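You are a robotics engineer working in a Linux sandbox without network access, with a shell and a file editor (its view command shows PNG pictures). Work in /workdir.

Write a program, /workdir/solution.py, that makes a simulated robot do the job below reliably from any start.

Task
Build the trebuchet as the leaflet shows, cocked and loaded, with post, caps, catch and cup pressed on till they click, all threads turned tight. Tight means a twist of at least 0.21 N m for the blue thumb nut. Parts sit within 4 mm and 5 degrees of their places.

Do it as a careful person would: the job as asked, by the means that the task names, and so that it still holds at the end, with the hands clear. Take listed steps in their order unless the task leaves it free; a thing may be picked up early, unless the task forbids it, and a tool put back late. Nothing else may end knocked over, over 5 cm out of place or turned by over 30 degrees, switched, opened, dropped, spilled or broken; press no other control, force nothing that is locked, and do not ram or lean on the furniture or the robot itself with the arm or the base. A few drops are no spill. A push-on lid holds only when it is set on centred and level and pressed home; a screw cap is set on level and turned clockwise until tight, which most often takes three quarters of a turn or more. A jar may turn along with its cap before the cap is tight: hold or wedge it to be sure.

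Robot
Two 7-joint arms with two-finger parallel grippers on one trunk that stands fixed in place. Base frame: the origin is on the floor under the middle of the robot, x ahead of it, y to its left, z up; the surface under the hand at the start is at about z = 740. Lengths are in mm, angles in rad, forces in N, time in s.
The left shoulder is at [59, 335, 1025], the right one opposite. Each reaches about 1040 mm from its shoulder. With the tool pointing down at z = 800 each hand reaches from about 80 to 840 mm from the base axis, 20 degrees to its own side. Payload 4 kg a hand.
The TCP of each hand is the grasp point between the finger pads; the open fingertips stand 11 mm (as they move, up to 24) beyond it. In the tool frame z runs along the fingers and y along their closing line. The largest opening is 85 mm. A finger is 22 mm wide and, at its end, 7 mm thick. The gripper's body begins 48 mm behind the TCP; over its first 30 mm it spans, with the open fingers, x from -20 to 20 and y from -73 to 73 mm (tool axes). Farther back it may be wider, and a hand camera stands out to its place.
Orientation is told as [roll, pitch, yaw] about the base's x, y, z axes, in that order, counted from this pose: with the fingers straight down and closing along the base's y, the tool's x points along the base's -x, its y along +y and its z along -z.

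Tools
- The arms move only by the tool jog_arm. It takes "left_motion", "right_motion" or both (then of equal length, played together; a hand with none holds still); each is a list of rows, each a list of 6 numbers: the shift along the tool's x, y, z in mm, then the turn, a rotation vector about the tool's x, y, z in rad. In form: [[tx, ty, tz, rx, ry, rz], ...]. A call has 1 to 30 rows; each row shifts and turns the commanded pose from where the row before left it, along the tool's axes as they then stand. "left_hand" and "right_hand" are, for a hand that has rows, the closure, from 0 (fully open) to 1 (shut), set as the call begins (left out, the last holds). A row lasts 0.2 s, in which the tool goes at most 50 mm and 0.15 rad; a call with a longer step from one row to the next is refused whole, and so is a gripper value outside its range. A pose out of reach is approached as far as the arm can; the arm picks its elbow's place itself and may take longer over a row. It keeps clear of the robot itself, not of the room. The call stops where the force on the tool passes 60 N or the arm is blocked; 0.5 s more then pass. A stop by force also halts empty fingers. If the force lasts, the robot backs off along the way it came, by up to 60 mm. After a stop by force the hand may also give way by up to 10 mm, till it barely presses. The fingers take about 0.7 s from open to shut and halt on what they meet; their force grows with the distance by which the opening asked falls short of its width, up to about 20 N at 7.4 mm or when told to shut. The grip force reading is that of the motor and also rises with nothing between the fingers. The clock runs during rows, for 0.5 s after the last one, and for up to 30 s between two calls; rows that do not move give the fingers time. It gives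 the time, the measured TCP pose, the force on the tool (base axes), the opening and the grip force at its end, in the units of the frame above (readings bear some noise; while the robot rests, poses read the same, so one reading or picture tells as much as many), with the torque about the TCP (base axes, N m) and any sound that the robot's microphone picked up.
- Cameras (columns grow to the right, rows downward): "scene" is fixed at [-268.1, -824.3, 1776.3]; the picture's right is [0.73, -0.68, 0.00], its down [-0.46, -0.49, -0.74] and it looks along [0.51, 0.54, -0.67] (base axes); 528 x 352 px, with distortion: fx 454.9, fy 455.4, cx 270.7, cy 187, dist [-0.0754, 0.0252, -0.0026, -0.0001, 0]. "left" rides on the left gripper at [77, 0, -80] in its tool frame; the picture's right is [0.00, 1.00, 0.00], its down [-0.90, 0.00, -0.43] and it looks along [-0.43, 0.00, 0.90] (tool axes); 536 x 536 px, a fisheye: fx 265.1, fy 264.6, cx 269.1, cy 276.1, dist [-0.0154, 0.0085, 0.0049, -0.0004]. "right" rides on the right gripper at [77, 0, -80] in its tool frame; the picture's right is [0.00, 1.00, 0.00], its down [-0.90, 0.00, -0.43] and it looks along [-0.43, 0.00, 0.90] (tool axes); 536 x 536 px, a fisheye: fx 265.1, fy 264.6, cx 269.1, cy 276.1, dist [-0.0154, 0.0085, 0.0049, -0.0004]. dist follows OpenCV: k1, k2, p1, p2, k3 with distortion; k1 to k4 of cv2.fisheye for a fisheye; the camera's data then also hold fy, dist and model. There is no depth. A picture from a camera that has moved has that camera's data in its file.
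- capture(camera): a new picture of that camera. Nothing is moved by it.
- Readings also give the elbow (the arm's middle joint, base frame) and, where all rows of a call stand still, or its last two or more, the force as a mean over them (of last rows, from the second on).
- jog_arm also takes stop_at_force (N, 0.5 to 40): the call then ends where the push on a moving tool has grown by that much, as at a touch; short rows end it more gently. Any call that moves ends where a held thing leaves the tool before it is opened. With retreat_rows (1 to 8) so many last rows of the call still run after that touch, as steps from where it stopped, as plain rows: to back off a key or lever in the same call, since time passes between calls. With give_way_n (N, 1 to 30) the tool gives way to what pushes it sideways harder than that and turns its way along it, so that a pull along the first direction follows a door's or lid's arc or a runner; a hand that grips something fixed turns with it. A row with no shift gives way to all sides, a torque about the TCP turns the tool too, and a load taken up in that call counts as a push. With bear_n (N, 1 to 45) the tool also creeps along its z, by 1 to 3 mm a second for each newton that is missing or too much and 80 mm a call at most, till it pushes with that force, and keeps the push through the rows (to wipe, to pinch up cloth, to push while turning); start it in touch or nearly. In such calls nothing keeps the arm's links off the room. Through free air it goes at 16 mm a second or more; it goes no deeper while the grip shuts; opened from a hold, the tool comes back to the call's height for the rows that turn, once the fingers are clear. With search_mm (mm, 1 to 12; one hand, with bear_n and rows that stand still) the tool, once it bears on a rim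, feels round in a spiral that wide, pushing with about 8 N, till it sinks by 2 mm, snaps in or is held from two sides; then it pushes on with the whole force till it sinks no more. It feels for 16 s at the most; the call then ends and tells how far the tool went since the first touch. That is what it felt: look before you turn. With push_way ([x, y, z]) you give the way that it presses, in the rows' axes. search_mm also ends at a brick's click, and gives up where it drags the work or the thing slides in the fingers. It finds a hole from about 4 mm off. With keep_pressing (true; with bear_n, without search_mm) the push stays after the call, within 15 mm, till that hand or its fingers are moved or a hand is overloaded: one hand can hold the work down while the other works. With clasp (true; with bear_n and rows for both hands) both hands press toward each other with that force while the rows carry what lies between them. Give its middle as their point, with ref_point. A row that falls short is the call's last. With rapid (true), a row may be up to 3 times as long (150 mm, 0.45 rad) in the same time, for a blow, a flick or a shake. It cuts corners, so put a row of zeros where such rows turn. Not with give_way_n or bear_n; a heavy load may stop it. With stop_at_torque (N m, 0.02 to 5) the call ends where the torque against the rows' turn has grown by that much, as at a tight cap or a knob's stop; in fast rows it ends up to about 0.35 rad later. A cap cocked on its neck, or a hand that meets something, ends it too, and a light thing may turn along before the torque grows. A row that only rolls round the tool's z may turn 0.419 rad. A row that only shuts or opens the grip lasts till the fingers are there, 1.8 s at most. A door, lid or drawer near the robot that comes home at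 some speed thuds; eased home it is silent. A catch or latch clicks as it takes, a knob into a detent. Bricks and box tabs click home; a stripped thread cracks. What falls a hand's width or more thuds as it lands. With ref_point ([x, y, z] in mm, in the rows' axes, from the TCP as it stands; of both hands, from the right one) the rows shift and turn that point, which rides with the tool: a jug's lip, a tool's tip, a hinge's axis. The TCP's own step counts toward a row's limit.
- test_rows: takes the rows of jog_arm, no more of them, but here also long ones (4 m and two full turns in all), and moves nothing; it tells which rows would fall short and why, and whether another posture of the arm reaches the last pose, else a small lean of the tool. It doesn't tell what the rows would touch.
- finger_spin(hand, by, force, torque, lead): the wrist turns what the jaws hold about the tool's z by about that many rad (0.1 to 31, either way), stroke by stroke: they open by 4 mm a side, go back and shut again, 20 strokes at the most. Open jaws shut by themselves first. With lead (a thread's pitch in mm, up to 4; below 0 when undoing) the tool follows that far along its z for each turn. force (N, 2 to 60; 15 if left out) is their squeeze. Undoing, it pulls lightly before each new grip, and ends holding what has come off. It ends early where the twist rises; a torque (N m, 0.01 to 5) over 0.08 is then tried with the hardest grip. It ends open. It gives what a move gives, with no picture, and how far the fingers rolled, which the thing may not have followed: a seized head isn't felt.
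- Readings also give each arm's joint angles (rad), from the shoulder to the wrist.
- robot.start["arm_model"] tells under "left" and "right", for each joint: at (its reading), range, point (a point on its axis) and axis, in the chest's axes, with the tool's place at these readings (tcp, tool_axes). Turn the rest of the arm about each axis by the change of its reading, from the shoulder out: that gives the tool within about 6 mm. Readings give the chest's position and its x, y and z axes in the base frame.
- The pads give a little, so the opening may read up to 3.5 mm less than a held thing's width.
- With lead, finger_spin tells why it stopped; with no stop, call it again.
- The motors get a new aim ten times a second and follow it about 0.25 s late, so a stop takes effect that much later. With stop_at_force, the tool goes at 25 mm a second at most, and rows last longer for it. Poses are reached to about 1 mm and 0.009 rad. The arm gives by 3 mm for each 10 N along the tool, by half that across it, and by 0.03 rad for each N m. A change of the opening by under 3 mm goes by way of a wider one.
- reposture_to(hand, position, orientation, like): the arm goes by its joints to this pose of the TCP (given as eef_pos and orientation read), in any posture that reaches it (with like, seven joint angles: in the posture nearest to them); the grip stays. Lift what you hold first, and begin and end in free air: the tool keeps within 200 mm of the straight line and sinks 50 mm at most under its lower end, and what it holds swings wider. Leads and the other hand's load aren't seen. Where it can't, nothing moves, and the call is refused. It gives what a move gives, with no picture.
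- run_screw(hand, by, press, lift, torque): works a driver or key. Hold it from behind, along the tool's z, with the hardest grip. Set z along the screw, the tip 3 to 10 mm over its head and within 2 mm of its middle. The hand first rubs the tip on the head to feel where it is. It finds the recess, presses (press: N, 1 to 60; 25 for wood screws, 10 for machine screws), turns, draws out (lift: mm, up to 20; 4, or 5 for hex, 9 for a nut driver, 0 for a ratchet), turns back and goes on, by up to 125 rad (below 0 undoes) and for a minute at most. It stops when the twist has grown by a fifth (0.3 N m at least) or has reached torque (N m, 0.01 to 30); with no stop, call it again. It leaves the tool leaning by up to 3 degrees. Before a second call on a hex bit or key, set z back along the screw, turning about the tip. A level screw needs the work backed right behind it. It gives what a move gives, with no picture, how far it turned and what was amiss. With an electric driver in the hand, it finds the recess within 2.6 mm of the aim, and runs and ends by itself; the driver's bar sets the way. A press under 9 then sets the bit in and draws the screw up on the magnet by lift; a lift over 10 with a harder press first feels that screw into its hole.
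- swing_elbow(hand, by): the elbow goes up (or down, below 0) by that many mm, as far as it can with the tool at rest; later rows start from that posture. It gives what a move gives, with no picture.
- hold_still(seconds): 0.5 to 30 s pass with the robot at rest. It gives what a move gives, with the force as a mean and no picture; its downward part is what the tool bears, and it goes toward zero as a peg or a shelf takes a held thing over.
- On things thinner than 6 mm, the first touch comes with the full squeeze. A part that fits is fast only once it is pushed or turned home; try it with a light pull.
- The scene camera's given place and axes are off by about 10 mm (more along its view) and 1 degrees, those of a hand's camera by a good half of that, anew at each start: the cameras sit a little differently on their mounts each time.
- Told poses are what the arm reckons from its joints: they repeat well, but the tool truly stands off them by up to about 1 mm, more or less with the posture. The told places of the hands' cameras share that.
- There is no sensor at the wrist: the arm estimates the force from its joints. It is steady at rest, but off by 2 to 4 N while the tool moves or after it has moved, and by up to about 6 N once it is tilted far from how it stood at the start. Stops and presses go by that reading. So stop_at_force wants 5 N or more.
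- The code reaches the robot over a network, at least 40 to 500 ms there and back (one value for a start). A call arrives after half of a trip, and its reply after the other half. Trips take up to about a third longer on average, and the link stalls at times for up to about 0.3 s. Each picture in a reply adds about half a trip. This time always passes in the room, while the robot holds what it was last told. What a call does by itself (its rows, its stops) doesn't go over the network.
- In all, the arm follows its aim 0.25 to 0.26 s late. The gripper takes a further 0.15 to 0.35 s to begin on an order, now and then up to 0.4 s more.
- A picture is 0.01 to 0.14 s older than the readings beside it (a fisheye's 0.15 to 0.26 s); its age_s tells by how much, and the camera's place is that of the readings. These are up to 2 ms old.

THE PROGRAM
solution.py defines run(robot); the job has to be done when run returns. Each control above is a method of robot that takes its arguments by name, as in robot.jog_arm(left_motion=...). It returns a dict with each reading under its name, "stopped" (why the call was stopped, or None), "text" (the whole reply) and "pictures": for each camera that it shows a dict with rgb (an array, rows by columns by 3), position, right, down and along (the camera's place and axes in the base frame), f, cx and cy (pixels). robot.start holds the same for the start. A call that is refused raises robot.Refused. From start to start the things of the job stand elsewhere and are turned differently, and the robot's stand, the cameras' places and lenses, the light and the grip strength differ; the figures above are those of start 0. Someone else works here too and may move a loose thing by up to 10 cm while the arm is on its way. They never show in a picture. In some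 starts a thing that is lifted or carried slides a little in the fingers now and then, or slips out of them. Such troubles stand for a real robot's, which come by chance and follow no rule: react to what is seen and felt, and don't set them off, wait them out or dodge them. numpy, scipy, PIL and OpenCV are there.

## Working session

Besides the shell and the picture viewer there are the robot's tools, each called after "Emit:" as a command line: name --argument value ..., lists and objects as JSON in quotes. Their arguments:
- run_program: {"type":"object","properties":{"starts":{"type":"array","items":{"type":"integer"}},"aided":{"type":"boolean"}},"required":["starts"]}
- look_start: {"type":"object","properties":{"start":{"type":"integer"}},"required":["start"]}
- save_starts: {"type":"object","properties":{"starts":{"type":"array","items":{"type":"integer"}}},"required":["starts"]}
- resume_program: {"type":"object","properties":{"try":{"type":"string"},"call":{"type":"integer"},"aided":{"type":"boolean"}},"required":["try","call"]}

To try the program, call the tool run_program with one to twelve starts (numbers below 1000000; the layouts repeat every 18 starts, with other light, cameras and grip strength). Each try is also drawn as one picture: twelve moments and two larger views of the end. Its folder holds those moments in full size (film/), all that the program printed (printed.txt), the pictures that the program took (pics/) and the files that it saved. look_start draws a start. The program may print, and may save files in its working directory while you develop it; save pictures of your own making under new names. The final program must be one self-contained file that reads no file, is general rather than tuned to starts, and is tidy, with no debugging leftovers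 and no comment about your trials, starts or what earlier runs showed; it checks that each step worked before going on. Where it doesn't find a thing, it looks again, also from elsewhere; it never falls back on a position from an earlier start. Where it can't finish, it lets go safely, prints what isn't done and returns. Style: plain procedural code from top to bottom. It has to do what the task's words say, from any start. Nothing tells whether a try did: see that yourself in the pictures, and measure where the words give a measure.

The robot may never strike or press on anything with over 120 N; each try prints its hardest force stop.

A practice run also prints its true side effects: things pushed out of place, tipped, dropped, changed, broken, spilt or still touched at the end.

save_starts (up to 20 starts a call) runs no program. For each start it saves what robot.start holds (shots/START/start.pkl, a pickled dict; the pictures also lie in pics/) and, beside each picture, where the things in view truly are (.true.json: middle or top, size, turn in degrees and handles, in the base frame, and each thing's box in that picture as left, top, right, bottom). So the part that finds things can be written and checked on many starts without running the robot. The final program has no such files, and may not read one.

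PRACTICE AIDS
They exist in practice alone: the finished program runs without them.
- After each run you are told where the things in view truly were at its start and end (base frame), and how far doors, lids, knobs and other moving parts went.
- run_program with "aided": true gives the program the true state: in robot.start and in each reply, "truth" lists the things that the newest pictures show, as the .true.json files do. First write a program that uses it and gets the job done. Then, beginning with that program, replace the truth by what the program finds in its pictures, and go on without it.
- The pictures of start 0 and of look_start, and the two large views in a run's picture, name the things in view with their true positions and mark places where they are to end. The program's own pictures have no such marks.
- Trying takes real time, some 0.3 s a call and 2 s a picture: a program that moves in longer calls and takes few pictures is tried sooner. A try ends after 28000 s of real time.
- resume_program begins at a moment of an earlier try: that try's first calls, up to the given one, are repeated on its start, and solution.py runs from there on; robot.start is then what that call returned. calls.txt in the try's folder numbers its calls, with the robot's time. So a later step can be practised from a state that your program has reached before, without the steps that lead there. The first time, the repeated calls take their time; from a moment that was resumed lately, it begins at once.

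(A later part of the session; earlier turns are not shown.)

```bash
cd /workdir; cat dev/p7_job.py
```

```text
# ---------------------------------------------------------------- looking round
# Stations for the camera: x and y from the base (y toward the hand's own side), z, and the hand's yaw in degrees.
OUTLOOKS = [(-60, 370, 1010, 30), (-70, 110, 990, 0), (-40, 90, 985, 90), (30, 340, 1020, 130), (-70, 150, 1000, 180)]
CLOSE_UPS = [(-20, 30, 830, 180), (20, 30, 830, 0)]
STOCK = ('base leaflet rack tower tower post arm rest ball cup catch cap cap tie tie nut block block disc disc disc '
         'ring').split()
WORK_AREA = (330, 580)
GOOD = 0.3


def first(job, kind):
    return next(t for t in job['things'] if t['kind'] == kind)


def unbuilt(job):
    return [t for t in job['things'] if not any(t is part for part in job['built'])]


def tour(job, hand, centre, stations):
    take_turn(job, hand)
    views, s = [], SIDE[hand]
    for x, y, z, yaw in stations:
        travel(job, hand, in_reach(hand, (centre[0] + x, centre[1] + s * y, z), s * np.radians(yaw)), above=20, width=85)
        views.append(look(job, hand))
    return views


def look_everywhere(job):
    return [view for hand in SIDE for view in tour(job, hand, first(job, 'base')['T'][:2, 3], OUTLOOKS)]


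def look_round(job, hand, centre, z):
    """Three views of a place from different sides, with the tool at that height."""
    for either in SIDE:
        rise(job, either, max(0, z - job['aim'][either][2, 3]))
    take_turn(job, hand)
    views, bearing = [], np.arctan2(centre[1] - 335 * SIDE[hand], centre[0] - 59)
    for winding in (0.7, 2.7, 4.7)[::1 if posture(hand, job['aim'][hand])[3] < 2.7 else -1]:
        travel(job, hand, in_reach(hand, (centre[0], centre[1], z), bearing + SIDE[hand] * winding), above=40, width=85)
        views.append(look(job, hand))
    return views


def search_table(job, thing, views):
    """Seeks a thing all over the work area, first where and how it is likeliest to be."""
    kind, centre, near = thing['kind'], first(job, 'base')['T'][:2, 3], dict(tower='rack', rest='arm').get(thing['kind'])
    near = first(job, near)['T'] if near else None
    T, quality = None, 0.0
    if kind == 'leaflet':
        T, quality = find(job, thing, views, centre + (300, 0), (120, 200))
    elif kind == 'tower' and near is not None:
        seeds = [near @ frame(rx(lean), (0, y, 10)) for y in (-35, 35) for lean in np.arange(-3, 4) * 0.05]
        T, quality = judge(job, thing, views, seeds, LEANING)
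    elif kind == 'rest' and near is not None:
        T, quality = find(job, thing, views, near[:2, 3], (110, 110))
    for tumbled in (False, True)[:1 + (kind in PINCHES)]:
        if quality < GOOD + 0.1 * tumbled and kind != 'rest':
            T, quality = max((T, quality), find(job, thing, views, centre, WORK_AREA, tumbled), key=merit)
    thing['T'] = T if quality > GOOD - 0.1 * (kind not in PINCHES) else None


def seek(job, thing, centre):
    """Looks for a thing that is not where it was: round the centre, then over the whole table."""
    thing['T'] = None
    views = look_round(job, 'left' if centre[1] > 0 else 'right', centre, 950)
    T, quality = find(job, thing, views, centre, (150, 150), tumbled=True)
    if quality > GOOD + 0.1:
        thing['T'] = T
    else:
        search_table(job, thing, views + look_everywhere(job))


def spot_base(job, views, centre):
    """Learns how the table's colour looks to each camera, and gives the base's rough pose, or None."""
    for hand in SIDE:
        job['table'][hand] = table_colour(views[hand])
        for view in views[hand]:
            view['table'] = job['table'][hand]
    T, quality = find(job, first(job, 'base'), views['left'] + views['right'], centre, (220, 300))
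    return T if quality > 0.08 else None


def learn_mount(job, hand, views, seeds, least):
    """Learns from its views of the base how a hand's camera sits. Gives the edges' support, or 0 if under the least."""
    support, mount, T = max([calibrate(views, T) for T in seeds], key=lambda found: found[0])
    if support < least:
        return 0.0
    job['mount'][hand], first(job, 'base')['T'] = mount, T
    for view in views:
        view['cam'] = view['tool'] @ mount
    return support


def survey(job):
    """Finds the base, the cameras' places and all other things. It begins anew if the views of the base disagree."""
    base, centre, pictures = first(job, 'base'), np.array([550.0, 0]), job['robot'].start['pictures']
    T = spot_base(job, {hand: [make_view(pictures[hand], tool(job, hand), opening(job, hand), MOUNT)] for hand in SIDE}, centre)
    park(job, 'left')
    for _ in range(4):
        centre = centre if T is None else T[:2, 3]
        views = {hand: tour(job, hand, centre, OUTLOOKS) for hand in SIDE}
        for thing in job['things']:
            thing['T'] = None
        T = spot_base(job, views, centre)
        support = {hand: T is not None and learn_mount(job, hand, views[hand], [T, T @ frame(HALF)], 0.45) for hand in SIDE}
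        if not all(support.values()):
            continue
        for thing in job['things'][1:]:
            search_table(job, thing, views['left'] + views['right'])
        job['hull'] = cv2.convexHull(np.array([middle(t)[:2] for t in others_than(job, None)], np.float32))
        if all(learn_mount(job, hand, views[hand] + tour(job, hand, base['T'][:2, 3], CLOSE_UPS), [base['T']],
                           support[hand] - 0.1) for hand in ('right', 'left')):
            return True
    return False


def base_in_view(job, view, T=None):
    """Whether the view shows the base at T or where it was. If so its pose is renewed, with all that is built on it."""
    base, form = first(job, 'base'), SHAPES['base']
    T = base['T'] if T is None else T
    blockers = solids_of([t for t in unbuilt(job) if t is not base and t['T'] is not None])
    blockers += placed(solids_of(job['built']), T @ inv(base['T']))
    T = fit([view], form, T, (3, 3, 0.3, 5e-4, 5e-4, 0.02), blockers)[0]
    if min(sharpness(view, form, T, blockers, T[:3, i]) for i in (0, 1)) < 0.48:
        return False
    change = frame(rz(np.arctan2(T[1, 0], T[0, 0])), (T[0, 3], T[1, 3], TABLE)) @ inv(base['T'])
    for thing in [base] + job['built']:
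        thing['T'] = change @ thing['T']
    return True


def seek_base(job, hand):
    """Finds the base anew, in case it has been moved."""
    base = first(job, 'base')
    views = look_round(job, hand, base['T'][:2, 3], max([900] + [middle(part)[2] + 130 for part in job['built']]))
    T, _ = find(dict(job, things=unbuilt(job)), base, views, base['T'][:2, 3], (140, 140))
    if T is not None:
        T = T if T[:2, 0] @ base['T'][:2, 0] > 0 else T @ frame(HALF)
        any(base_in_view(job, view, T) for view in views)


# ---------------------------------------------------------------- taking a part
BACK = shift(z=-60)


def aimed(job, hand, T):
    """What to ask for so that the tool, which stands a little off its aim, comes to T."""
    now, aim = tool(job, hand), job['aim'][hand]
    return frame(aim[:3, :3] @ now[:3, :3].T @ T[:3, :3], T[:3, 3] + (aim - now)[:3, 3])


def arrived(job, hand):
    miss = inv(job['aim'][hand]) @ tool(job, hand)
    return length(miss[:3, 3]) < 5 and length(rotvec(miss[:3, :3])) < 0.04


def holds(job, hand, width):
    return abs(opening(job, hand) - width + 0.5) < min(4.0, 0.45 * width)


def let_go(job, hand, width):
    set_opening(job, hand, width)
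    move(job, hand, job['aim'][hand] @ shift(z=-15), 5)
    move(job, hand, job['aim'][hand] @ shift(z=-45), 15)
    job['held'] = None


def back_off(job, hand, tried):
    """Withdraws from a tool pose that didn't work, and notes it."""
    job['failed'][hand].append(tried)
    job['aim'][hand] = tool(job, hand)
    move(job, hand, job['aim'][hand] @ shift(z=-40), 12)
    return False


def take(job, part, plan):
    """Takes a part up as planned. False if it is not in the hand, and has to be planned for anew."""
    hand, grip, width, kind = plan['hand'], plan['reach'], plan['width'], part['kind']
    sigma = LEANING if kind in ('tower', 'arm') or 0.03 < tilt(kind, part['T']) < 1.5 else FLAT
    part['T'] = plan['start']
    take_turn(job, hand)
    if not (travel(job, hand, part['T'] @ grip @ BACK, above=8, width=width + TO_TAKE) and arrived(job, hand)):
        return back_off(job, hand, part['T'] @ grip)
    views = [look(job, hand)]
    T, quality = judge(job, part, views, [part['T']], sigma)
    if quality < 0.45:
        T, quality = max((T, quality + 0.05), find(job, part, views, middle(part), (110, 110)), key=merit)
    if quality < GOOD + 0.05:
        job['failed'][hand].append(part['T'] @ grip)
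        seek(job, part, middle(part))
        return False
    blockers = solids_of(others_than(job, part))
    if kind == 'cap':
        T = roll_of_cap(views[0], T, blockers)
    change, part['T'] = inv(part['T'] @ grip) @ T @ grip, T
    if length(change[:3, 3]) > 6 or length(rotvec(change[:3, :3])) > 0.12:
        return False

    target = aimed(job, hand, part['T'] @ grip)
    move(job, hand, target @ BACK, 12)
    move(job, hand, target, 5, stop_at_force=8)
    if length((tool(job, hand) - part['T'] @ grip)[:3, 3]) > 3.5:
        return back_off(job, hand, part['T'] @ grip)
    views.append(look(job, hand))
    T, _ = fit(views, SHAPES[kind], part['T'], sigma, blockers, (4, 2.5, 1.5, 1.5))
    if likeness(views[1:], kind, T, blockers, fit(views[1:], SHAPES[kind], T, sigma, blockers, (1.5,))[1]) < 0.2:
        return back_off(job, hand, part['T'] @ grip)
    part['T'] = T
    if abs((inv(tool(job, hand)) @ T @ grip)[1, 3]) > 1.2:
        move(job, hand, aimed(job, hand, T @ grip), 2, stop_at_force=8)
    set_opening(job, hand, 0)
    command(job, 'hold_still', seconds=0.5)

    off, closing = inv(grip) @ inv(T) @ tool(job, hand), tool(job, hand)[:3, 1]
    part['grip'] = plan['grip'] @ frame(ry(rotvec(off[:3, :3])[1]), off[:3, 3] * (1, 0, 1))
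    job['held'] = plan
    if holds(job, hand, width):
        move(job, hand, shift(*20 * unit(UP - closing * closing[2])) @ job['aim'][hand], 2.5)
    if not holds(job, hand, width):
        job['failed'][hand].append(T @ grip)
        let_go(job, hand, width + TO_TAKE)
    return job['held'] is not None


def see_in_hand(job, part, view):
    """The grip on a held part as it is now; the part may have slid down or swung between the pads."""
    form, here = SHAPES[part['kind']], view['tool']
    down, axes, T = -unit(UP - here[:3, 1] * here[2, 1]), here @ shift(z=15), here @ inv(part['grip'])
    blockers = solids_of(others_than(job, part))

    def attempt(T):
        return fit([view], form, T, (0.3, 0.6, 0.5, 0.02, 0.006, 0.02), blockers, (4, 2.5, 1.5, 1.5), axes)

    skin = apply(inv(part['grip']), form['skin'])
    slides = np.arange(-2, min(25, tip_reach(job['held']['width']) - skin[np.abs(skin[:, 0]) < 11, 2].min()), 0.5)
    scores = [sharpness(view, form, shift(*d * down) @ T, blockers, down) - 0.005 * d for d in slides]
    T, support = attempt(shift(*slides[np.argmax(scores)] * down) @ T)
    for _ in range(8):
        near = [frame(R(s * a / form['radius'])) for s in (-1, 1) for R, a in ((ry, 2), (ry, 5), (rx, 2))]
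        near += [shift(s * 2) for s in (-1, 1)] + [shift(z=s * 2) for s in (-1, 1)]
        better = max([attempt(axes @ D @ inv(axes) @ T) for D in near], key=merit)
        if better[1] < support + (0.03 if support < 0.55 else 0.12):
            break
        T, support = better
    part['T'] = T
    return inv(T) @ here


# ---------------------------------------------------------------- putting a part in its place
# The leaflet's steps: the part, its place on the base, and the number of the step whose part it sits on.
STEPS = [
    ('block', shift(146.3, 0, 15.2), None), ('block', shift(-146.3, 0, 15.2), None),
    ('tower', shift(-50, 35, 15.2), None), ('tower', shift(-50, -35, 15.2), None),
    ('tie', frame(rz(np.pi / 2), (-101.2, 0, 45)), None), ('tie', frame(rz(np.pi / 2), (1.2, 0, 45)), None),
    ('post', shift(95, 0, 15.2), None),
    ('arm', shift(15, 0, 160.3), None),
    ('catch', shift(95, 0, 160), 6), ('cap', shift(-50, 35, 165), 2), ('cap', shift(-50, -35, 165), 3),
    ('disc', shift(-115, 0, 172.7), 7), ('disc', shift(-115, 0, 181.7), 7), ('disc', shift(-115, 0, 190.7), 7),
    ('nut', shift(-115, 0, 207.2), 7),
    ('cup', shift(150.3, 0, 169.3), 7),
    ('ball', shift(150.3, 0, 188), 15)]
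CLICKS = ('post', 'catch', 'cap', 'cup')
NUT_HOME = ('nut', shift(-115, 0, 199.8), 7)


def seat_in_view(job, view, step):
    """Where a step's part belongs, going by the base and by what it sits on as this view shows that."""
    _, place, on = step
    base = first(job, 'base')['T']
    seat = base @ place
    if on is None:
        return seat
    under, start = job['built'][on], base @ STEPS[on][1]
    form = SHAPES[under['kind']]
    near = length(apply(start, form['pts']) - seat[:3, 3]) < 50
    form = dict(form, pts=form['pts'][near], tan=form['tan'][near],
                rods=[rod for rod in form['rods'] if length(apply(start, rod[0]) - seat[:3, 3]) < 50])
    T, support = fit([view], form, start, (1.5, 1.5, 0.02, 1e-4, 1e-4, 1e-4), solids_of(others_than(job, under)),
                     (4, 2.5, 1.5, 1.5))
    return shift(*(T - start)[:3, 3]) @ seat if support > 0.3 else seat


def line_up(job, part, plan, step, height):
    """Brings the held part to that height right over its goal. Gives the tool's pose with the part at the goal.

    Gives None if the part is lost or hangs too crooked, or if the base is not where it was."""
    hand = plan['hand']
    alike = step and inv(first(job, 'base')['T'] @ step[1]) @ plan['goal']
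    for _ in range(3):
        view = look(job, hand)
        if not holds(job, hand, plan['width']):
            return None
        grip = see_in_hand(job, part, view)
        if step:
            if not base_in_view(job, view) or length(rotvec((inv(grip) @ plan['grip'])[:3, :3])) > 0.3:
                return None
            plan['goal'] = seat_in_view(job, view, step) @ alike
        target = aimed(job, hand, plan['goal'] @ grip)
        way = (shift(z=height) @ target - job['aim'][hand])[:3, 3]
        move(job, hand, shift(z=height + max(0, -way[2] - 25)) @ target, 8)
        if length(way[:2]) < 5 and way[2] > -40:
            break
    return plan['goal'] @ grip


def press(job, hand, force, **options):
    job['aim'][hand] = tool(job, hand)
    play(job, hand, [job['aim'][hand]] * 4, bear_n=force, push_way=(-job['aim'][hand][2, :3]).tolist(), **options)


def press_in(job, hand, seated, rim, clicks, feel_round):
    """Presses a part that has touched down on toward the tool pose seated, and gives the height that is left.

    From the height rim upward the part has not entered its place; it is then not pressed hard."""
    def high():
        return (tool(job, hand) - seated)[2, 3]

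    def home():
        return 'snap' in job['heard'] if clicks else high() < 1.5

    if not home():
        press(job, hand, 8)
    if feel_round and not home() and high() > rim:
        press(job, hand, 8, search_mm=3)
    if clicks and not home():
        press(job, hand, 13)
    if clicks and not home() and high() < rim:
        press(job, hand, 17)
    return high()


def put(job, part, plan, step=None):
    """Carries the held part to its goal, lowers it and lets it go. False if it doesn't get there."""
    hand, width, skin = plan['hand'], plan['width'], SHAPES[part['kind']]['skin']
    entry = max(0, -headroom(terrain(job, part), np.c_[skin, np.zeros(len(skin))], plan['goal'])[1])
    if not (travel(job, hand, shift(z=entry + 24) @ plan['goal'] @ part['grip'], part=part) and arrived(job, hand)):
        return False
    job['heard'] = ''
    for tries in range(4):
        seated = line_up(job, part, plan, step, entry + 12)
        if seated is None:
            return False
        slid = max(0, (seated - plan['goal'] @ part['grip'])[2, 3])
        move(job, hand, shift(z=-slid - 2) @ aimed(job, hand, seated), 2.5, stop_at_force=6)
        if not holds(job, hand, width):
            return False
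        high = press_in(job, hand, seated, max(2.5, entry - 3 - slid), step and part['kind'] in CLICKS, step and tries > 0)
        if 'snap' in job['heard'] or high < 2.5 or high + slid < (entry - 3) / (1 if tries else 3):
            part['T'] = shift(z=max(high, 0)) @ plan['goal']
            let_go(job, hand, width + TO_LEAVE)
            return True
        rise(job, hand, max(entry + 16 - high, 6), 4)
    return False


def set_down(job):
    """Lowers what a hand still holds till it touches something, and lets it go there."""
    if job['held']:
        hand, width = job['held']['hand'], job['held']['width']
        if holds(job, hand, width):
            move(job, hand, shift(z=TABLE - job['aim'][hand][2, 3]) @ job['aim'][hand], 5, stop_at_force=6)
        let_go(job, hand, width + TO_LEAVE)


def push_home(job, hand, part):
    """Presses a part down with the shut fingertips till it clicks."""
    top = apply(part['T'], (0, 0, np.ptp(SHAPES[part['kind']]['skin'][:, 2])))
    travel(job, hand, in_reach(hand, top + 6 * UP, lean_and_yaw(hand, job['aim'][hand])[1]) @ shift(z=-tip_reach(0)), width=0)
    for force in (10, 20, 30):
        if 'snap' not in job['heard']:
            press(job, hand, force)
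    rise(job, hand, 60, 12)


def perches(kind, seat):
    """Poses in which a part may have stuck on the way into its seat: too high, or aslant."""
    skin = SHAPES[kind]['skin']
    slants = [seat @ frame(R(a)) for R in (rx, ry) for a in (-0.25, -0.12, 0.12, 0.25)]
    return ([shift(z=z) @ seat for z in (0, 5, 10, 17)]
            + [shift(z=apply(seat, skin)[:, 2].min() - apply(T, skin)[:, 2].min()) @ T for T in slants])


def is_seated(job, hand, part, step, felt):
    """Looks whether a part that has been let go sits in its place; unless it was felt to, also from another side.

    If it doesn't, its pose is what the views show, or None."""
    kind, views = part['kind'], [look(job, hand)]
    base_in_view(job, views[0])
    seat = max(seat_in_view(job, views[0], step) @ ALIKE[kind], key=lambda T: np.trace(T[:3, :3].T @ part['T'][:3, :3]))

    def in_place(T):
        off = middle(dict(part, T=T)) - middle(dict(part, T=seat))
        return off[2] < 2.5 and length(off[:2]) < 4 and (felt or tilt(kind, T) < 0.15)

    T, quality = judge(job, part, views, [seat], SEATED)
    if not (felt and quality > GOOD and in_place(T)):
        winding, yaw = posture(hand, job['aim'][hand])[3], lean_and_yaw(hand, job['aim'][hand])[1]
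        yaw += SIDE[hand] * np.sign(2.7 - winding) * 1.4
        travel(job, hand, in_reach(hand, seat[:3, 3] + SHAPES[kind]['middle'] + 60 * UP, yaw), above=20, width=85)
        views.append(look(job, hand))
        T, quality = judge(job, part, views, [seat], SEATED)
        T, quality = max((T, quality + 0.05), judge(job, part, views, [part['T']] + perches(kind, seat), FREE), key=merit)
        if quality < GOOD + 0.12 * (not felt) or not in_place(T):
            part['T'] = T if quality > GOOD + 0.05 else None
            return False
    part['T'] = first(job, 'base')['T'] @ step[1]
    return True


def tighten(job, nut):
    """Turns the nut down the stud till it is tight. The twist pushes the arm aside, so the fingers then centre it."""
    width = PINCHES['nut'][0][2]
    hand = min(SIDE, key=lambda h: posture(h, upright(nut['T'][:3, 3] + 20 * UP, 0))[0])
    take_turn(job, hand)
    for _ in range(3):
        base = first(job, 'base')['T']
        target = min([upright(nut['T'][:3, 3] + (tip_reach(width) + 2.5) * UP, np.arctan2(base[1, 0], base[0, 0]) + yaw)
                      for yaw in (0, np.pi)], key=lambda T: abs(posture(hand, T)[3] - 2.7))
        travel(job, hand, target @ shift(z=-35), above=8, width=width + TO_TAKE)
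        if not base_in_view(job, look(job, hand)):
            seek_base(job, hand)
            continue
        target[:2, 3] = (first(job, 'base')['T'] @ NUT_HOME[1])[:2, 3]
        move(job, hand, aimed(job, hand, target), 5, stop_at_force=8)
        turned, rises = 0.0, 0
        while rises < 2 and turned < 60:
            reply = command(job, 'finger_spin', hand=hand, by=3.0 if rises else 20.0, force=60 if rises else 20, lead=1.25,
                            torque=0.29 if rises else 0.25)
            turned += reply['fingers rolled'] + 0.3
            rises = rises + 1 if 'rose' in str(reply['stopped']) else 0
        job['aim'][hand] = tool(job, hand)
        sunk = shift(z=(job['aim'][hand] - target)[2, 3])
        nut['T'] = sunk @ nut['T']
        move(job, hand, sunk @ target, 5)
        move(job, hand, aimed(job, hand, sunk @ target), 5)
        set_opening(job, hand, 0)
        let_go(job, hand, width + TO_TAKE)
        if is_seated(job, hand, nut, NUT_HOME, 30 < turned < 45) and rises == 2:
            return True
        if nut['T'] is None:
            break
    return False


# ---------------------------------------------------------------- the job
def next_move(job, step):
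    """The loose part that is easiest to bring to the step's place and the plan for it, or twice None."""
    loose = [t for t in unbuilt(job) if t['kind'] == step[0]]
    if all(t['T'] is None for t in loose):
        search_table(job, loose[0], look_everywhere(job))
    plans = [(t, plan_for(job, t, first(job, 'base')['T'] @ step[1])) for t in loose if t['T'] is not None]
    return min(plans, key=lambda pair: pair[1]['cost'], default=(None, None))


def mount_part(job, part, plan, step):
    """Brings the held part to where the plan says, or else back. True if it then sits in the step's place."""
    hand, start, clicks = plan['hand'], part['T'], part['kind'] in CLICKS
    down = put(job, part, plan, step if plan['final'] else None)
    if not down and holds(job, hand, plan['width']):
        job['failed'][hand].append(plan['goal'] @ plan['grip'])
        if put(job, part, dict(plan, goal=start)):
            seek_base(job, hand)
            return False
    if down and not plan['final']:
        part['detours'] += 1
        return False
    centre = tool(job, hand)[:3, 3]
    set_down(job)
    if plan['final'] and length((centre - plan['goal'][:3, 3])[:2]) < 60:
        part['T'] = part['T'] if down else plan['goal']
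        felt = 'snap' in job['heard'] if clicks else down and (part['T'] - plan['goal'])[2, 3] < 3.5
        seated = is_seated(job, hand, part, step, felt)
        if clicks and not felt and (down or seated) and part['T'] is not None and tilt(part['kind'], part['T']) < 0.15:
            push_home(job, hand, part)
            seated = is_seated(job, hand, part, step, 'snap' in job['heard'])
        if seated or part['T'] is not None:
            return seated
    seek(job, part, centre)
    return False


def build(job, step):
    """Does one step of the leaflet. False if it can't be done."""
    misses = 0
    for _ in range(14):
        part, plan = next_move(job, step)
        if part is None:
            return False
        if plan['hand'] and take(job, part, plan):
            if mount_part(job, part, plan, step):
                job['built'].append(part)
                return part['kind'] != 'nut' or tighten(job, part)
            continue
        misses += 1
        if part['T'] is not None and (misses % 3 == 0 or not plan['hand']):
            seek(job, part, middle(part))
    return False


def run(robot):
    job = dict(robot=robot, reply=robot.start, heard='', held=None, built=[], table={}, mount=dict(left=MOUNT, right=MOUNT),
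               failed=dict(left=[], right=[]), things=[dict(kind=kind, T=None, detours=0) for kind in STOCK])
    job['aim'] = {hand: tool(job, hand) for hand in SIDE}
    done = 0
    try:
        if survey(job):
            while done < len(STEPS) and build(job, STEPS[done]):
                done += 1
    except robot.Refused as refusal:
        print('The robot refused a call:', refusal)
    with suppress(robot.Refused):
        set_down(job)
        for hand in SIDE:
            park(job, hand)
    print('Not done: ' + ', '.join(step[0] for step in STEPS[done:]) if done < len(STEPS) else 'The trebuchet is built.')
```

```bash
cd /workdir; cat dev/p6_plan.py; cat dev/hooks.py dev/drop.py; cat tools/pr.sh tools/odd.sh
```

```text
# ---------------------------------------------------------------- choosing a grip
# For each kind, where the pads may take it: the closing direction, a point between the pads, and the width there.
X, Y, Z = np.eye(3)
PINCHES = dict(
    block=[(X, (0, 0, 15), 30), (Y, (0, 0, 15), 50)],
    tower=[(X, (0, 0, 139), 27.8), (Z, (0, 0, 14.5), 29)],
    tie=[(Y, (x, 0, 4.6), 14) for x in (0, -24, 24)] + [(Z, (0, 0, 4.6), 9.2)],
    post=[(X, (0, 0, 127), 16), (Y, (0, 0, 143), 31), (Y, (0, 0, 100), 16), (X, (0, 0, 65), 16), (Y, (0, 0, 55), 16)],
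    arm=[(Y, (-20, 0, 4.6), 16.2), (-Y, (-20, 0, 4.6), 16.2)],
    catch=[(X, (0, 0, 22), 5.6), (X, (0, 0, 7.4), 22.6), (Y, (0, 0, 7.4), 37.5)],
    cap=[(Y, (0, 0, 7.4), 14.5), (X, (0, 0, 7.4), 34.5), (Z, (0, 0, 7.4), 14.8)],
    disc=[(Y, (0, 0, 4.5), 39.5)],
    nut=[(Y, (0, 0, 7), 29.5)],
    cup=[(Y, (0, 0, 20), 48.6)],
    ball=[(Y, (0, 0, 26), 51.5)])
CROWDING = (np.inf, 15, 1.6, 0.6, 0.2, 0.05, 0)
TO_TAKE, TO_LEAVE = 12, 8
# Far from the shoulder the fingers may come in a little askew; the part then rolls into line as they shut.
ASKEW = np.array([0, -0.09, 0.09, -0.18, 0.18])
ROLLS = np.array([shift(z=15) @ frame(rx(a)) @ shift(z=-15) for a in ASKEW])


@cache
def grips(kind):
    """Tool poses in a thing's axes that hold it, their widths, and a cost that grows as the pads touch less of it."""
    found, seen = [], []
    for y, point, width in PINCHES[kind]:
        for angle in np.arange(24) * np.pi / 12:
            z = turn(y * angle) @ (X if y[2] else -Z)
            axes = frame(np.c_[np.cross(y, z), y, z], point)
            if any(np.abs(ALIKE[kind] @ axes - other).max((1, 2)).min() < 0.2 for other in seen):
                continue
            seen.append(axes)
            skin = apply(inv(axes), SHAPES[kind]['skin'])
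            face = skin[np.abs(skin[:, 1] - width / 2) < 1.2]
            for across in (0, -6, 6):
                for past in (14, 11, 8, 5.5, 4, 2.7, 1.3, 0, -1.5, -3):
                    touch = np.sum((np.abs(face[:, 0] - across) < 11) & (np.abs(face[:, 2] - past + 19) < 18.5))
                    if touch > 12 and (past > 5 or kind != 'ball'):
                        cost = 0.03 * (abs(across) + abs(point[0])) - 1.5 * np.log(touch) - 0.05 * past
                        T = axes @ shift(across, 0, past - tip_reach(width))
                        end_on = kind == 'post' and length((T @ MOUNT)[:2, 3]) < 40
                        found.append((T, width, cost + 1.5 * end_on))
    poses, widths, costs = map(np.array, zip(*found))
    return poses, widths, costs - costs.min()


@cache
def hand_fits(kind, number):
    poses, widths, _ = grips(kind)
    skin = apply(inv(poses[number]), SHAPES[kind]['skin'][::3])
    return depth_in(skin[skin[:, 2] < 30], hand_solids(widths[number] + 1)).max(initial=-1) < 0


def awkwardness(job, hand, poses):
    """A cost for tool poses that lean, strain the arm, or are like one that went wrong before."""
    lean, costs = np.arccos(np.clip(-poses[..., 2, 2], -1, 1)), np.full(poses.shape[:-2], np.inf)
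    tips = poses[..., 2, 3] - 11 * np.abs(poses[..., 2, 0]) + 11 * poses[..., 2, 2]
    able = (lean < 0.87) & (tips > TABLE) & (poses[..., 1, 3] * SIDE[hand] > -260)
    poses = poses[able]
    costs[able] = np.maximum(strain(hand, poses), strain(hand, shift(z=70) @ poses)) + 2 * lean[able] ** 2
    for T in job['failed'][hand]:
        costs[able] += 1.5 * (np.abs((poses - T)[:, :3] * (80, 80, 80, 1)).max((1, 2)) < 30)
    return costs


def roomiest(land, cloud, poses, costs, limit):
    """The cost and number of the cheapest tool pose, counting how near the hand comes to other things."""
    best = (limit, None)
    for i in np.argsort(costs):
        if costs[i] >= best[0]:
            break
        clear = np.sum(headroom(land, cloud, poses[i]) >= 0)
        if poses[i][2, 2] > -0.99 and clear > 1:
            clear = min(clear, np.sum(headroom(land, cloud, poses[i] @ shift(z=-30)) >= 0))
        if costs[i] + CROWDING[clear] < best[0]:
            best = (costs[i] + CROWDING[clear], i)
    return best


def transfer(job, land, kind, start, aims, limit):
    """The cheapest way, under the limit, for one hand to take a thing at the start and leave it at one of the aims.

    An aim is a pose and the cost of going on from there; the first is the final one. A small part that has tumbled can
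    be held only by a corner of the pads, so it had better be stood upright before it is fitted."""
    poses, widths, costs = grips(kind)
    starts, goals = start @ ALIKE[kind], np.vstack([T @ ALIKE[kind] for T, _ in aims])
    tolls, best = np.repeat([toll for _, toll in aims], len(starts)), dict(cost=limit, hand=None)
    tolls[:len(starts)] = 9 * (tilt(kind, start) > 0.7 and SHAPES[kind]['radius'] < 60)
    rolls = ROLLS[:1] if len(starts) > 20 else ROLLS
    takes = ((starts @ poses[:, None])[:, :, None] @ rolls).reshape(len(poses), -1, 4, 4)
    for hand in SIDE:
        take_costs = awkwardness(job, hand, takes) + np.tile(14 * np.abs(ASKEW[:len(rolls)]), len(starts))
        least = costs + take_costs.min(1)
        able = least < best['cost']
        leave_costs = np.full((len(poses), len(goals)), np.inf)
        leave_costs[able] = awkwardness(job, hand, goals @ poses[able, None]) + tolls
        least += leave_costs.min(1)
        for k in np.argsort(least):
            if least[k] >= best['cost']:
                break
            w, spare = widths[k], best['cost'] - costs[k]
            take, i = roomiest(land, hand_cloud(w, w + TO_TAKE), takes[k], take_costs[k], spare - leave_costs[k].min())
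            if i is None or not hand_fits(kind, k):
                continue
            leave, j = roomiest(land, hand_cloud(w, w + TO_LEAVE), goals @ poses[k], leave_costs[k], spare - take)
            if j is not None:
                best = dict(cost=costs[k] + take + leave, hand=hand, width=w, grip=poses[k], goal=goals[j],
                            final=j < len(starts), start=starts[i // len(rolls)], reach=poses[k] @ rolls[i % len(rolls)])
    return best


def free_spots(job, land, part, goal):
    """A few clear places on the table among the parts, handy for both hands."""
    spots = grid(np.arange(300, 700, 12.0), np.arange(-400, 400, 12.0), [TABLE]).reshape(-1, 3)
    spots = spots[[cv2.pointPolygonTest(job['hull'], (x, y), False) > 0 for x, y, _ in spots]]
    room = 2 * cv2.distanceTransform((land[0] < TABLE + 2).astype(np.uint8), cv2.DIST_L2, 3)[cells_at(spots)]
    tall = 2 * cv2.distanceTransform((land[0] < TABLE + 70).astype(np.uint8), cv2.DIST_L2, 3)[cells_at(spots)]
    far = np.max([length(spots + 340 * UP - (59, 335 * s, 1025)) for s in SIDE.values()], 0)
    cost = (np.maximum(far - 660, 0) + 4 * np.maximum(SHAPES[part['kind']]['radius'] + 35 - room, 0)
            + np.maximum(110 - tall, 0) + 0.1 * length(spots - (part['T'] + goal)[:3, 3] / 2))
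    chosen = []
    for _ in range(3):
        chosen.append(spots[cost.argmin()])
        cost[length(spots - chosen[-1]) < 70] = np.inf
    return chosen


def tilt(kind, T):
    return np.arccos(np.clip((T @ ALIKE[kind])[:, 2, 2].max(), -1, 1))


def plan_for(job, part, goal):
    """The next move for a part: straight to its goal, or first to a free spot where it can be taken better.

    A part that has tumbled may have to be set down there more than once, a quarter turn nearer to upright each time."""
    kind, land, aims = part['kind'], terrain(job, part), [(goal, 0)]
    best = transfer(job, land, kind, part['T'], aims, 60)
    if best['cost'] < 3:
        return best
    skin, spots, toll = SHAPES[kind]['skin'][::7], free_spots(job, land, part, goal), 2.5 + 0.5 * part['detours']
    for R in [np.eye(3)] + LOOKS[kind][1]:
        rest, stands = lying(kind, R), []
        if tilt(kind, rest) > tilt(kind, part['T']) + 0.3:
            continue
        for yaw in np.arange(8) * np.pi / 4:
            if all(turn_between(kind, frame(rz(yaw)) @ rest, T) > 0.1 for T in stands):
                stands.append(frame(rz(yaw)) @ rest)
        stands = [shift(*spot) @ T for spot in spots for T in stands]
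        onward = [(T, transfer(job, land, kind, T, aims, best['cost'] - toll)) for T in stands
                  if land[(3,) + cells_at(apply(T, skin))].max() < TABLE + 2]
        aims = aims + [(T, plan['cost'] + toll) for T, plan in onward if plan['hand']]
        best = min(best, transfer(job, land, kind, part['T'], aims, best['cost']), key=lambda plan: plan['cost'])
    return best




# ---- development hooks
import pickle, time, traceback, sys, copy
np.set_printoptions(precision=1, suppress=True, linewidth=200)
_N = dict(look=0, call=0, truth=[], job=None, t0=time.time())
_LOG = open('log.txt', 'w')
_KIND = {'ballast block': ('block', 15), 'tower frame': ('tower', 80), 'cross tie': ('tie', 4.5), 'throwing arm': ('arm', 27), 'counterweight disc': ('disc', 4.5), 'contest ball': ('ball', 26), 'bearing cap': ('cap', 7.4), 'catch post': ('post', 77.3), 'arm catch': ('catch', 14.3), 'blue thumb nut': ('nut', 7), 'throwing cup': ('cup', 14), 'trebuchet base': ('base', 19.4)}
def _p(T): return 'None' if T is None else f"{T[:3, 3]} y{np.degrees(np.arctan2(T[1, 0], T[0, 0])):.0f} t{np.degrees(np.arccos(np.clip(abs(T[2, 2]), -1, 1))):.1f}"
def _log(*a):
    j = _N['job']; print(f"[{j['reply']['clock']:.0f}s c{_N['call']} v{_N['look']}]", *a, file=_LOG); _LOG.flush()
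def _err(kind, T):
    if T is None: return ''
    c = apply(T, SHAPES[kind]['middle']); tr = [t for t in _N['truth'] if _KIND.get(t['name'], ('',))[0] == kind]
    if not tr: return ''
    t = min(tr, key=lambda t: length(t['centre'] - c)); return f"err{c - t['centre']}" + (f" tilt{t['tilt']}" if t['tilt'] else '')
def _state(job):
    return dict(things=[{k: v for k, v in t.items()} for t in job['things']], built=[next(i for i, t in enumerate(job['things']) if t is b) for b in job['built']],
                **{k: job.get(k) for k in ('mount', 'table', 'hull', 'failed', 'aim')})
def _wrap(name):
    def deco(f):
        g = globals()[name]; globals()[name] = lambda *a, **k: f(g, *a, **k)
    return deco
@_wrap('command')
def _(g, job, name, **args):
    _N['job'] = job; r = g(job, name, **args); _N['call'] += 1
    s = r['stopped'] or ''
    if r.get('heard') or s and 'changed by as much' not in s or name in ('finger_spin', 'reposture_to') or 'fell short' in r['text'] or 'search_mm' in args:
        x = [l for l in r['text'].split('\n') if l and not l.startswith(('left_', 'right_', 'chest', 'clock', 'left joints', 'right joints'))]
        _log('   >', name, {k: v for k, v in args.items() if 'motion' not in k and k != 'push_way'}, ' | '.join(x)[:260])
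    return r
def look(job, hand):
    command(job, 'hold_still', seconds=0.5); r = job['robot'].capture(camera=hand); _N['call'] += 1; _N['look'] += 1; _N['truth'] = r.get('truth', [])
    pickle.dump(dict(pic=r['pictures'][hand], hand=hand, truth=_N['truth'], state=_state(job), call=_N['call'], r={k: v for k, v in job['reply'].items() if k not in ('pictures', 'truth', 'text')}), open(f"v{_N['look']:03d}.pkl", 'wb'))
    for t in _N['truth']:
        seen = _N.setdefault('seen', {}).setdefault(t['name'], []); c = np.array(t['centre'])
        if not any(length(c - s) < 4 for s in seen):
            if seen and not job.get('busy') == t['name'] and c[2] < 900 and length(c - tool(job, hand)[:3, 3]) > 110 and not any(length(c - middle(b)) < 20 for b in job['built']): _log('TRUTH', t['name'], c, t['yaw'], t['tilt'])
            seen.append(c)
    view = make_view(r['pictures'][hand], tool(job, hand), opening(job, hand), job['mount'][hand]); view['table'] = job['table'].get(hand)
    return view
@_wrap('learn_mount')
def _(g, job, hand, views, seeds, least):
    q = g(job, hand, views, seeds, least); m = job['mount'][hand]
    _log('cal', hand, len(views), round(q, 2), 'REVIEW' * (not q), m[:3, 3] - MOUNT[:3, 3], np.degrees(rotvec(m[:3, :3] @ MOUNT[:3, :3].T)), _p(first(job, 'base')['T']))
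    return q
@_wrap('judge')
def _(g, job, thing, views, seeds, sigma):
    _N['job'] = job; T, q = g(job, thing, views, seeds, sigma); _log('  judge', thing['kind'], len(views), len(seeds), f'q{q:.2f}', _p(T), _err(thing['kind'], T) if len(views) < 4 else ''); return T, q
@_wrap('take')
def _(g, job, part, plan):
    P = plan['start'] @ plan['reach']; job['busy'] = {v[0]: k for k, v in _KIND.items()}[part['kind']]
    _log('TAKE', part['kind'], plan['hand'], f"cost{plan['cost']:.1f} w{plan['width']} tips{apply(plan['grip'], (0, 0, tip_reach(plan['width'])))}", _p(P), '' if plan['final'] else 'RELAY ' + _p(plan['goal']))
    ok = g(job, part, plan); _log('  taken' if ok else '  NOT TAKEN', opening(job, plan['hand']), (inv(plan['grip']) @ part['grip'])[:3, 3] if ok else ''); return ok
@_wrap('see_in_hand')
def _(g, job, part, view):
    was = part['grip']; n = g(job, part, view); s = fit([view], SHAPES[part['kind']], part['T'], (.01, .01, .01, 1e-4, 1e-4, 1e-4), solids_of(others_than(job, part)), (1.5,))[1]
    _log('  inhand', f's{s:.2f}', apply(inv(n), was[:3, 3]), np.degrees(rotvec(inv(n)[:3, :3] @ was[:3, :3])), _err(part['kind'], part['T'])); return n
@_wrap('seat_in_view')
def _(g, job, view, step):
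    T = g(job, view, step); d = (inv(first(job, 'base')['T'] @ step[1]) @ T)[:3, 3]
    if length(d) > 1.5: _log('  seat', d)
    return T
@_wrap('base_in_view')
def _(g, job, view, T=None):
    B = first(job, 'base')['T']; ok = g(job, view, T); d = (first(job, 'base')['T'] - B)[:2, 3]
    if not ok or length(d) > 1.5: _log('  base', d if ok else 'NOFIT', _err('base', first(job, 'base')['T']))
    return ok
@_wrap('aimed')
def _(g, job, hand, T):
    _N['want'] = T; return g(job, hand, T)
@_wrap('move')
def _(g, job, hand, T, step, **o):
    ok = g(job, hand, T, step, **o); W = _N.get('want', T)
    if 'stop_at_force' in o: _log('  down', 'free' if ok else 'TOUCH', (tool(job, hand) - W)[:3, 3], f'r{np.degrees(length(rotvec(tool(job, hand)[:3, :3] @ W[:3, :3].T))):.1f} F', np.array(job['reply'][hand + '_force']))
    return ok
@_wrap('press')
def _(g, job, hand, force, **o):
    A = tool(job, hand); g(job, hand, force, **o); _log('  press', force, o, (tool(job, hand) - A)[:3, 3], 'F', np.array(job['reply'][hand + '_force']))
for _name in ('put', 'is_seated', 'tighten', 'seek', 'back_off', 'seek_base', 'push_home'):
    @_wrap(_name)
    def _(g, *a, _name=_name):
        r = g(*a)
        if _name != 'search_table' and (r is not True and r is not np.True_ or _name != 'put'): _log(_name.upper(), r)
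        return r
@_wrap('run')
def _(g, robot):
    for h in robot.start.get('pictures', {}).keys() & SIDE.keys(): pickle.dump(dict(pic=robot.start['pictures'][h], hand=h, truth=robot.start.get('truth'), r={k: v for k, v in robot.start.items() if k not in ('pictures', 'truth', 'text')}), open(h[0] + 's.pkl', 'wb'))
    for t in robot.start.get('truth') or []: _N.setdefault('seen', {}).setdefault(t['name'], []).append(np.array(t['centre']))
    try: g(robot)
    except Exception: print(traceback.format_exc()); _log(traceback.format_exc())
    _log('real built', len(_N['job']['built']))
    print('real', round(time.time() - _N['t0']), 'cpu', round(time.process_time()), 'sim', _N['job']['reply']['clock'], 'looks', _N['look'])

# ---- practice only: lose parts on purpose
_P = dict(block=0.3, tower=0.17, tie=0.35, post=0.25, arm=0.2, catch=0.4, cap=0.45, disc=0.2, nut=0.4, cup=0.45, ball=0.35)
class _Late(Exception): pass
@_wrap('build')
def _(g, job, step):
    rng = _N.setdefault('rng', np.random.default_rng(int(abs(sum(job['robot'].start['left_eef_pos'])) * 10) + 1))
    i = [k for k, s in enumerate(STEPS) if s is step][0]; _N['t'] = job['reply']['clock']
    _N['armed'] = rng.random() < _P[step[0]] and (rng.uniform(0.2, 0.45) if rng.random() < 0.7 else rng.uniform(0.45, 0.85))
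    dropped = _N['armed']
    try: ok = not (_N.get('nodisc') and step[0] in ('disc', 'nut') or _N.get('nocup')) and g(job, step)
    except _Late: ok = False
    took = job['reply']['clock'] - _N['t']; _N['t'] = None
    if dropped or not ok: _log('DROPTEST', step[0], 'dropped' if dropped else '', 'ok' if ok else 'FAILED', round(took)); print('DROPTEST', step[0], 'dropped' if dropped else '', 'ok' if ok else 'FAILED', round(took))
    if not ok and step[0] not in ('tower', 'post', 'arm', 'catch'):
        set_down(job); _N['nodisc'] = _N.get('nodisc') or step[0] == 'disc'; _N['nocup'] = step[0] == 'cup'
        if len(job['built']) == i:
            loose = [t for t in unbuilt(job) if t['kind'] == step[0]]; bad = _N.get('last')
            if any(t is bad for t in loose): bad['kind'] = 'ring'; bad['T'] = None if bad['T'] is None else frame(p=middle(bad))
            job['built'].append(dict(kind=step[0], T=first(job, 'base')['T'] @ step[1]))
        return True
    return ok
@_wrap('command')
def _(g, job, name, **args):
    if _N.get('t') and job['reply']['clock'] - _N['t'] > 520: _N['t'] = None; raise _Late()
    return g(job, name, **args)
@_wrap('travel')
def _(g, job, hand, T, above=0.0, part=None, width=None):
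    if part: _N['last'] = part; _N['drop'], _N['armed'] = _N.get('armed'), None
    return g(job, hand, T, above, part, width)
@_wrap('play')
def _(g, job, hand, poses, **o):
    f, _N['drop'] = _N.get('drop'), None
    if not f: return g(job, hand, poses, **o)
    k = max(1, int(f * len(poses))); w = opening(job, hand)
    if not g(job, hand, poses[:k]): return False
    _log('DROP', round(f, 2), tool(job, hand)[:3, 3])
    g(job, hand, poses[k:k + 3], **{hand + '_hand': float(1 - (w + 5) / 85.2)}); set_opening(job, hand, 0); job['aim'][hand] = tool(job, hand)
    return False
#!/bin/bash
# pr.sh [run dir pattern] : compact print
d=$(ls -d /workdir/runs/*${1}* | tail -1); sed 's/  */ /g; s/\[ /[/g; s/ \]/]/g; s/-0\. /0 /g; s/\. / /g; s/\.\]/]/g' $(ls $d/log.txt 2>/dev/null || echo $d/printed.txt) | cut -c1-${2:-170}
#!/bin/bash
# odd.sh pattern : only the unusual lines of runs
for d in /workdir/runs/*${1}*; do echo "== $(basename $d)"; sed 's/  */ /g; s/\[ /[/g; s/ \]/]/g; s/-0\. /0 /g; s/\. / /g; s/\.\]/]/g' $(ls $d/log.txt 2>/dev/null || echo $d/printed.txt) | python3 -c "
import sys, re
L = sys.stdin.read().split('\n'); kind = ''
for l in L:
    m = re.search(r'TAKE (\w+)', l)
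    if m: kind = m.group(1)
    odd = re.search(r'TRUTH|RELAY|NOT TAKEN|PUT|SEEK|BACK_OFF|PUSH_HOME|SET_DOWN|False|NOFIT|Trace|Error|File|search_mm|pop|thud|left the|short|block(ed)\b|Not done|real |crack|reposture|Warn|REVIEW|DROP', l)
    m = re.search(r'judge \w+ (\d+) \d+ q([\d.]+)', l)
    if m and (float(m.group(2)) < 0.45 and not re.search('rest|ring|leaflet|base|arm 10|rack', l) or m.group(1) == '2' and 'base' not in l): odd = True
    m = re.search(r'inhand s([\d.]+) \[(.*?)\] \[(.*?)\]', l)
    if m and (float(m.group(1)) < 0.5 or max(abs(float(x)) for x in (m.group(2) + ' ' + m.group(3)).split()) > 2.4): odd = True
    m = re.search(r'down \w+ \[(.*?)\]', l)
    if m and max(abs(float(x)) for x in m.group(1).split()) > 3: odd = True
    m = re.search(r'cost([\d.]+)', l)
    if m and float(m.group(1)) > 6: odd = True
    if odd: print((l if kind in l else l + ' <' + kind)[:${2:-150}])
"; done
```

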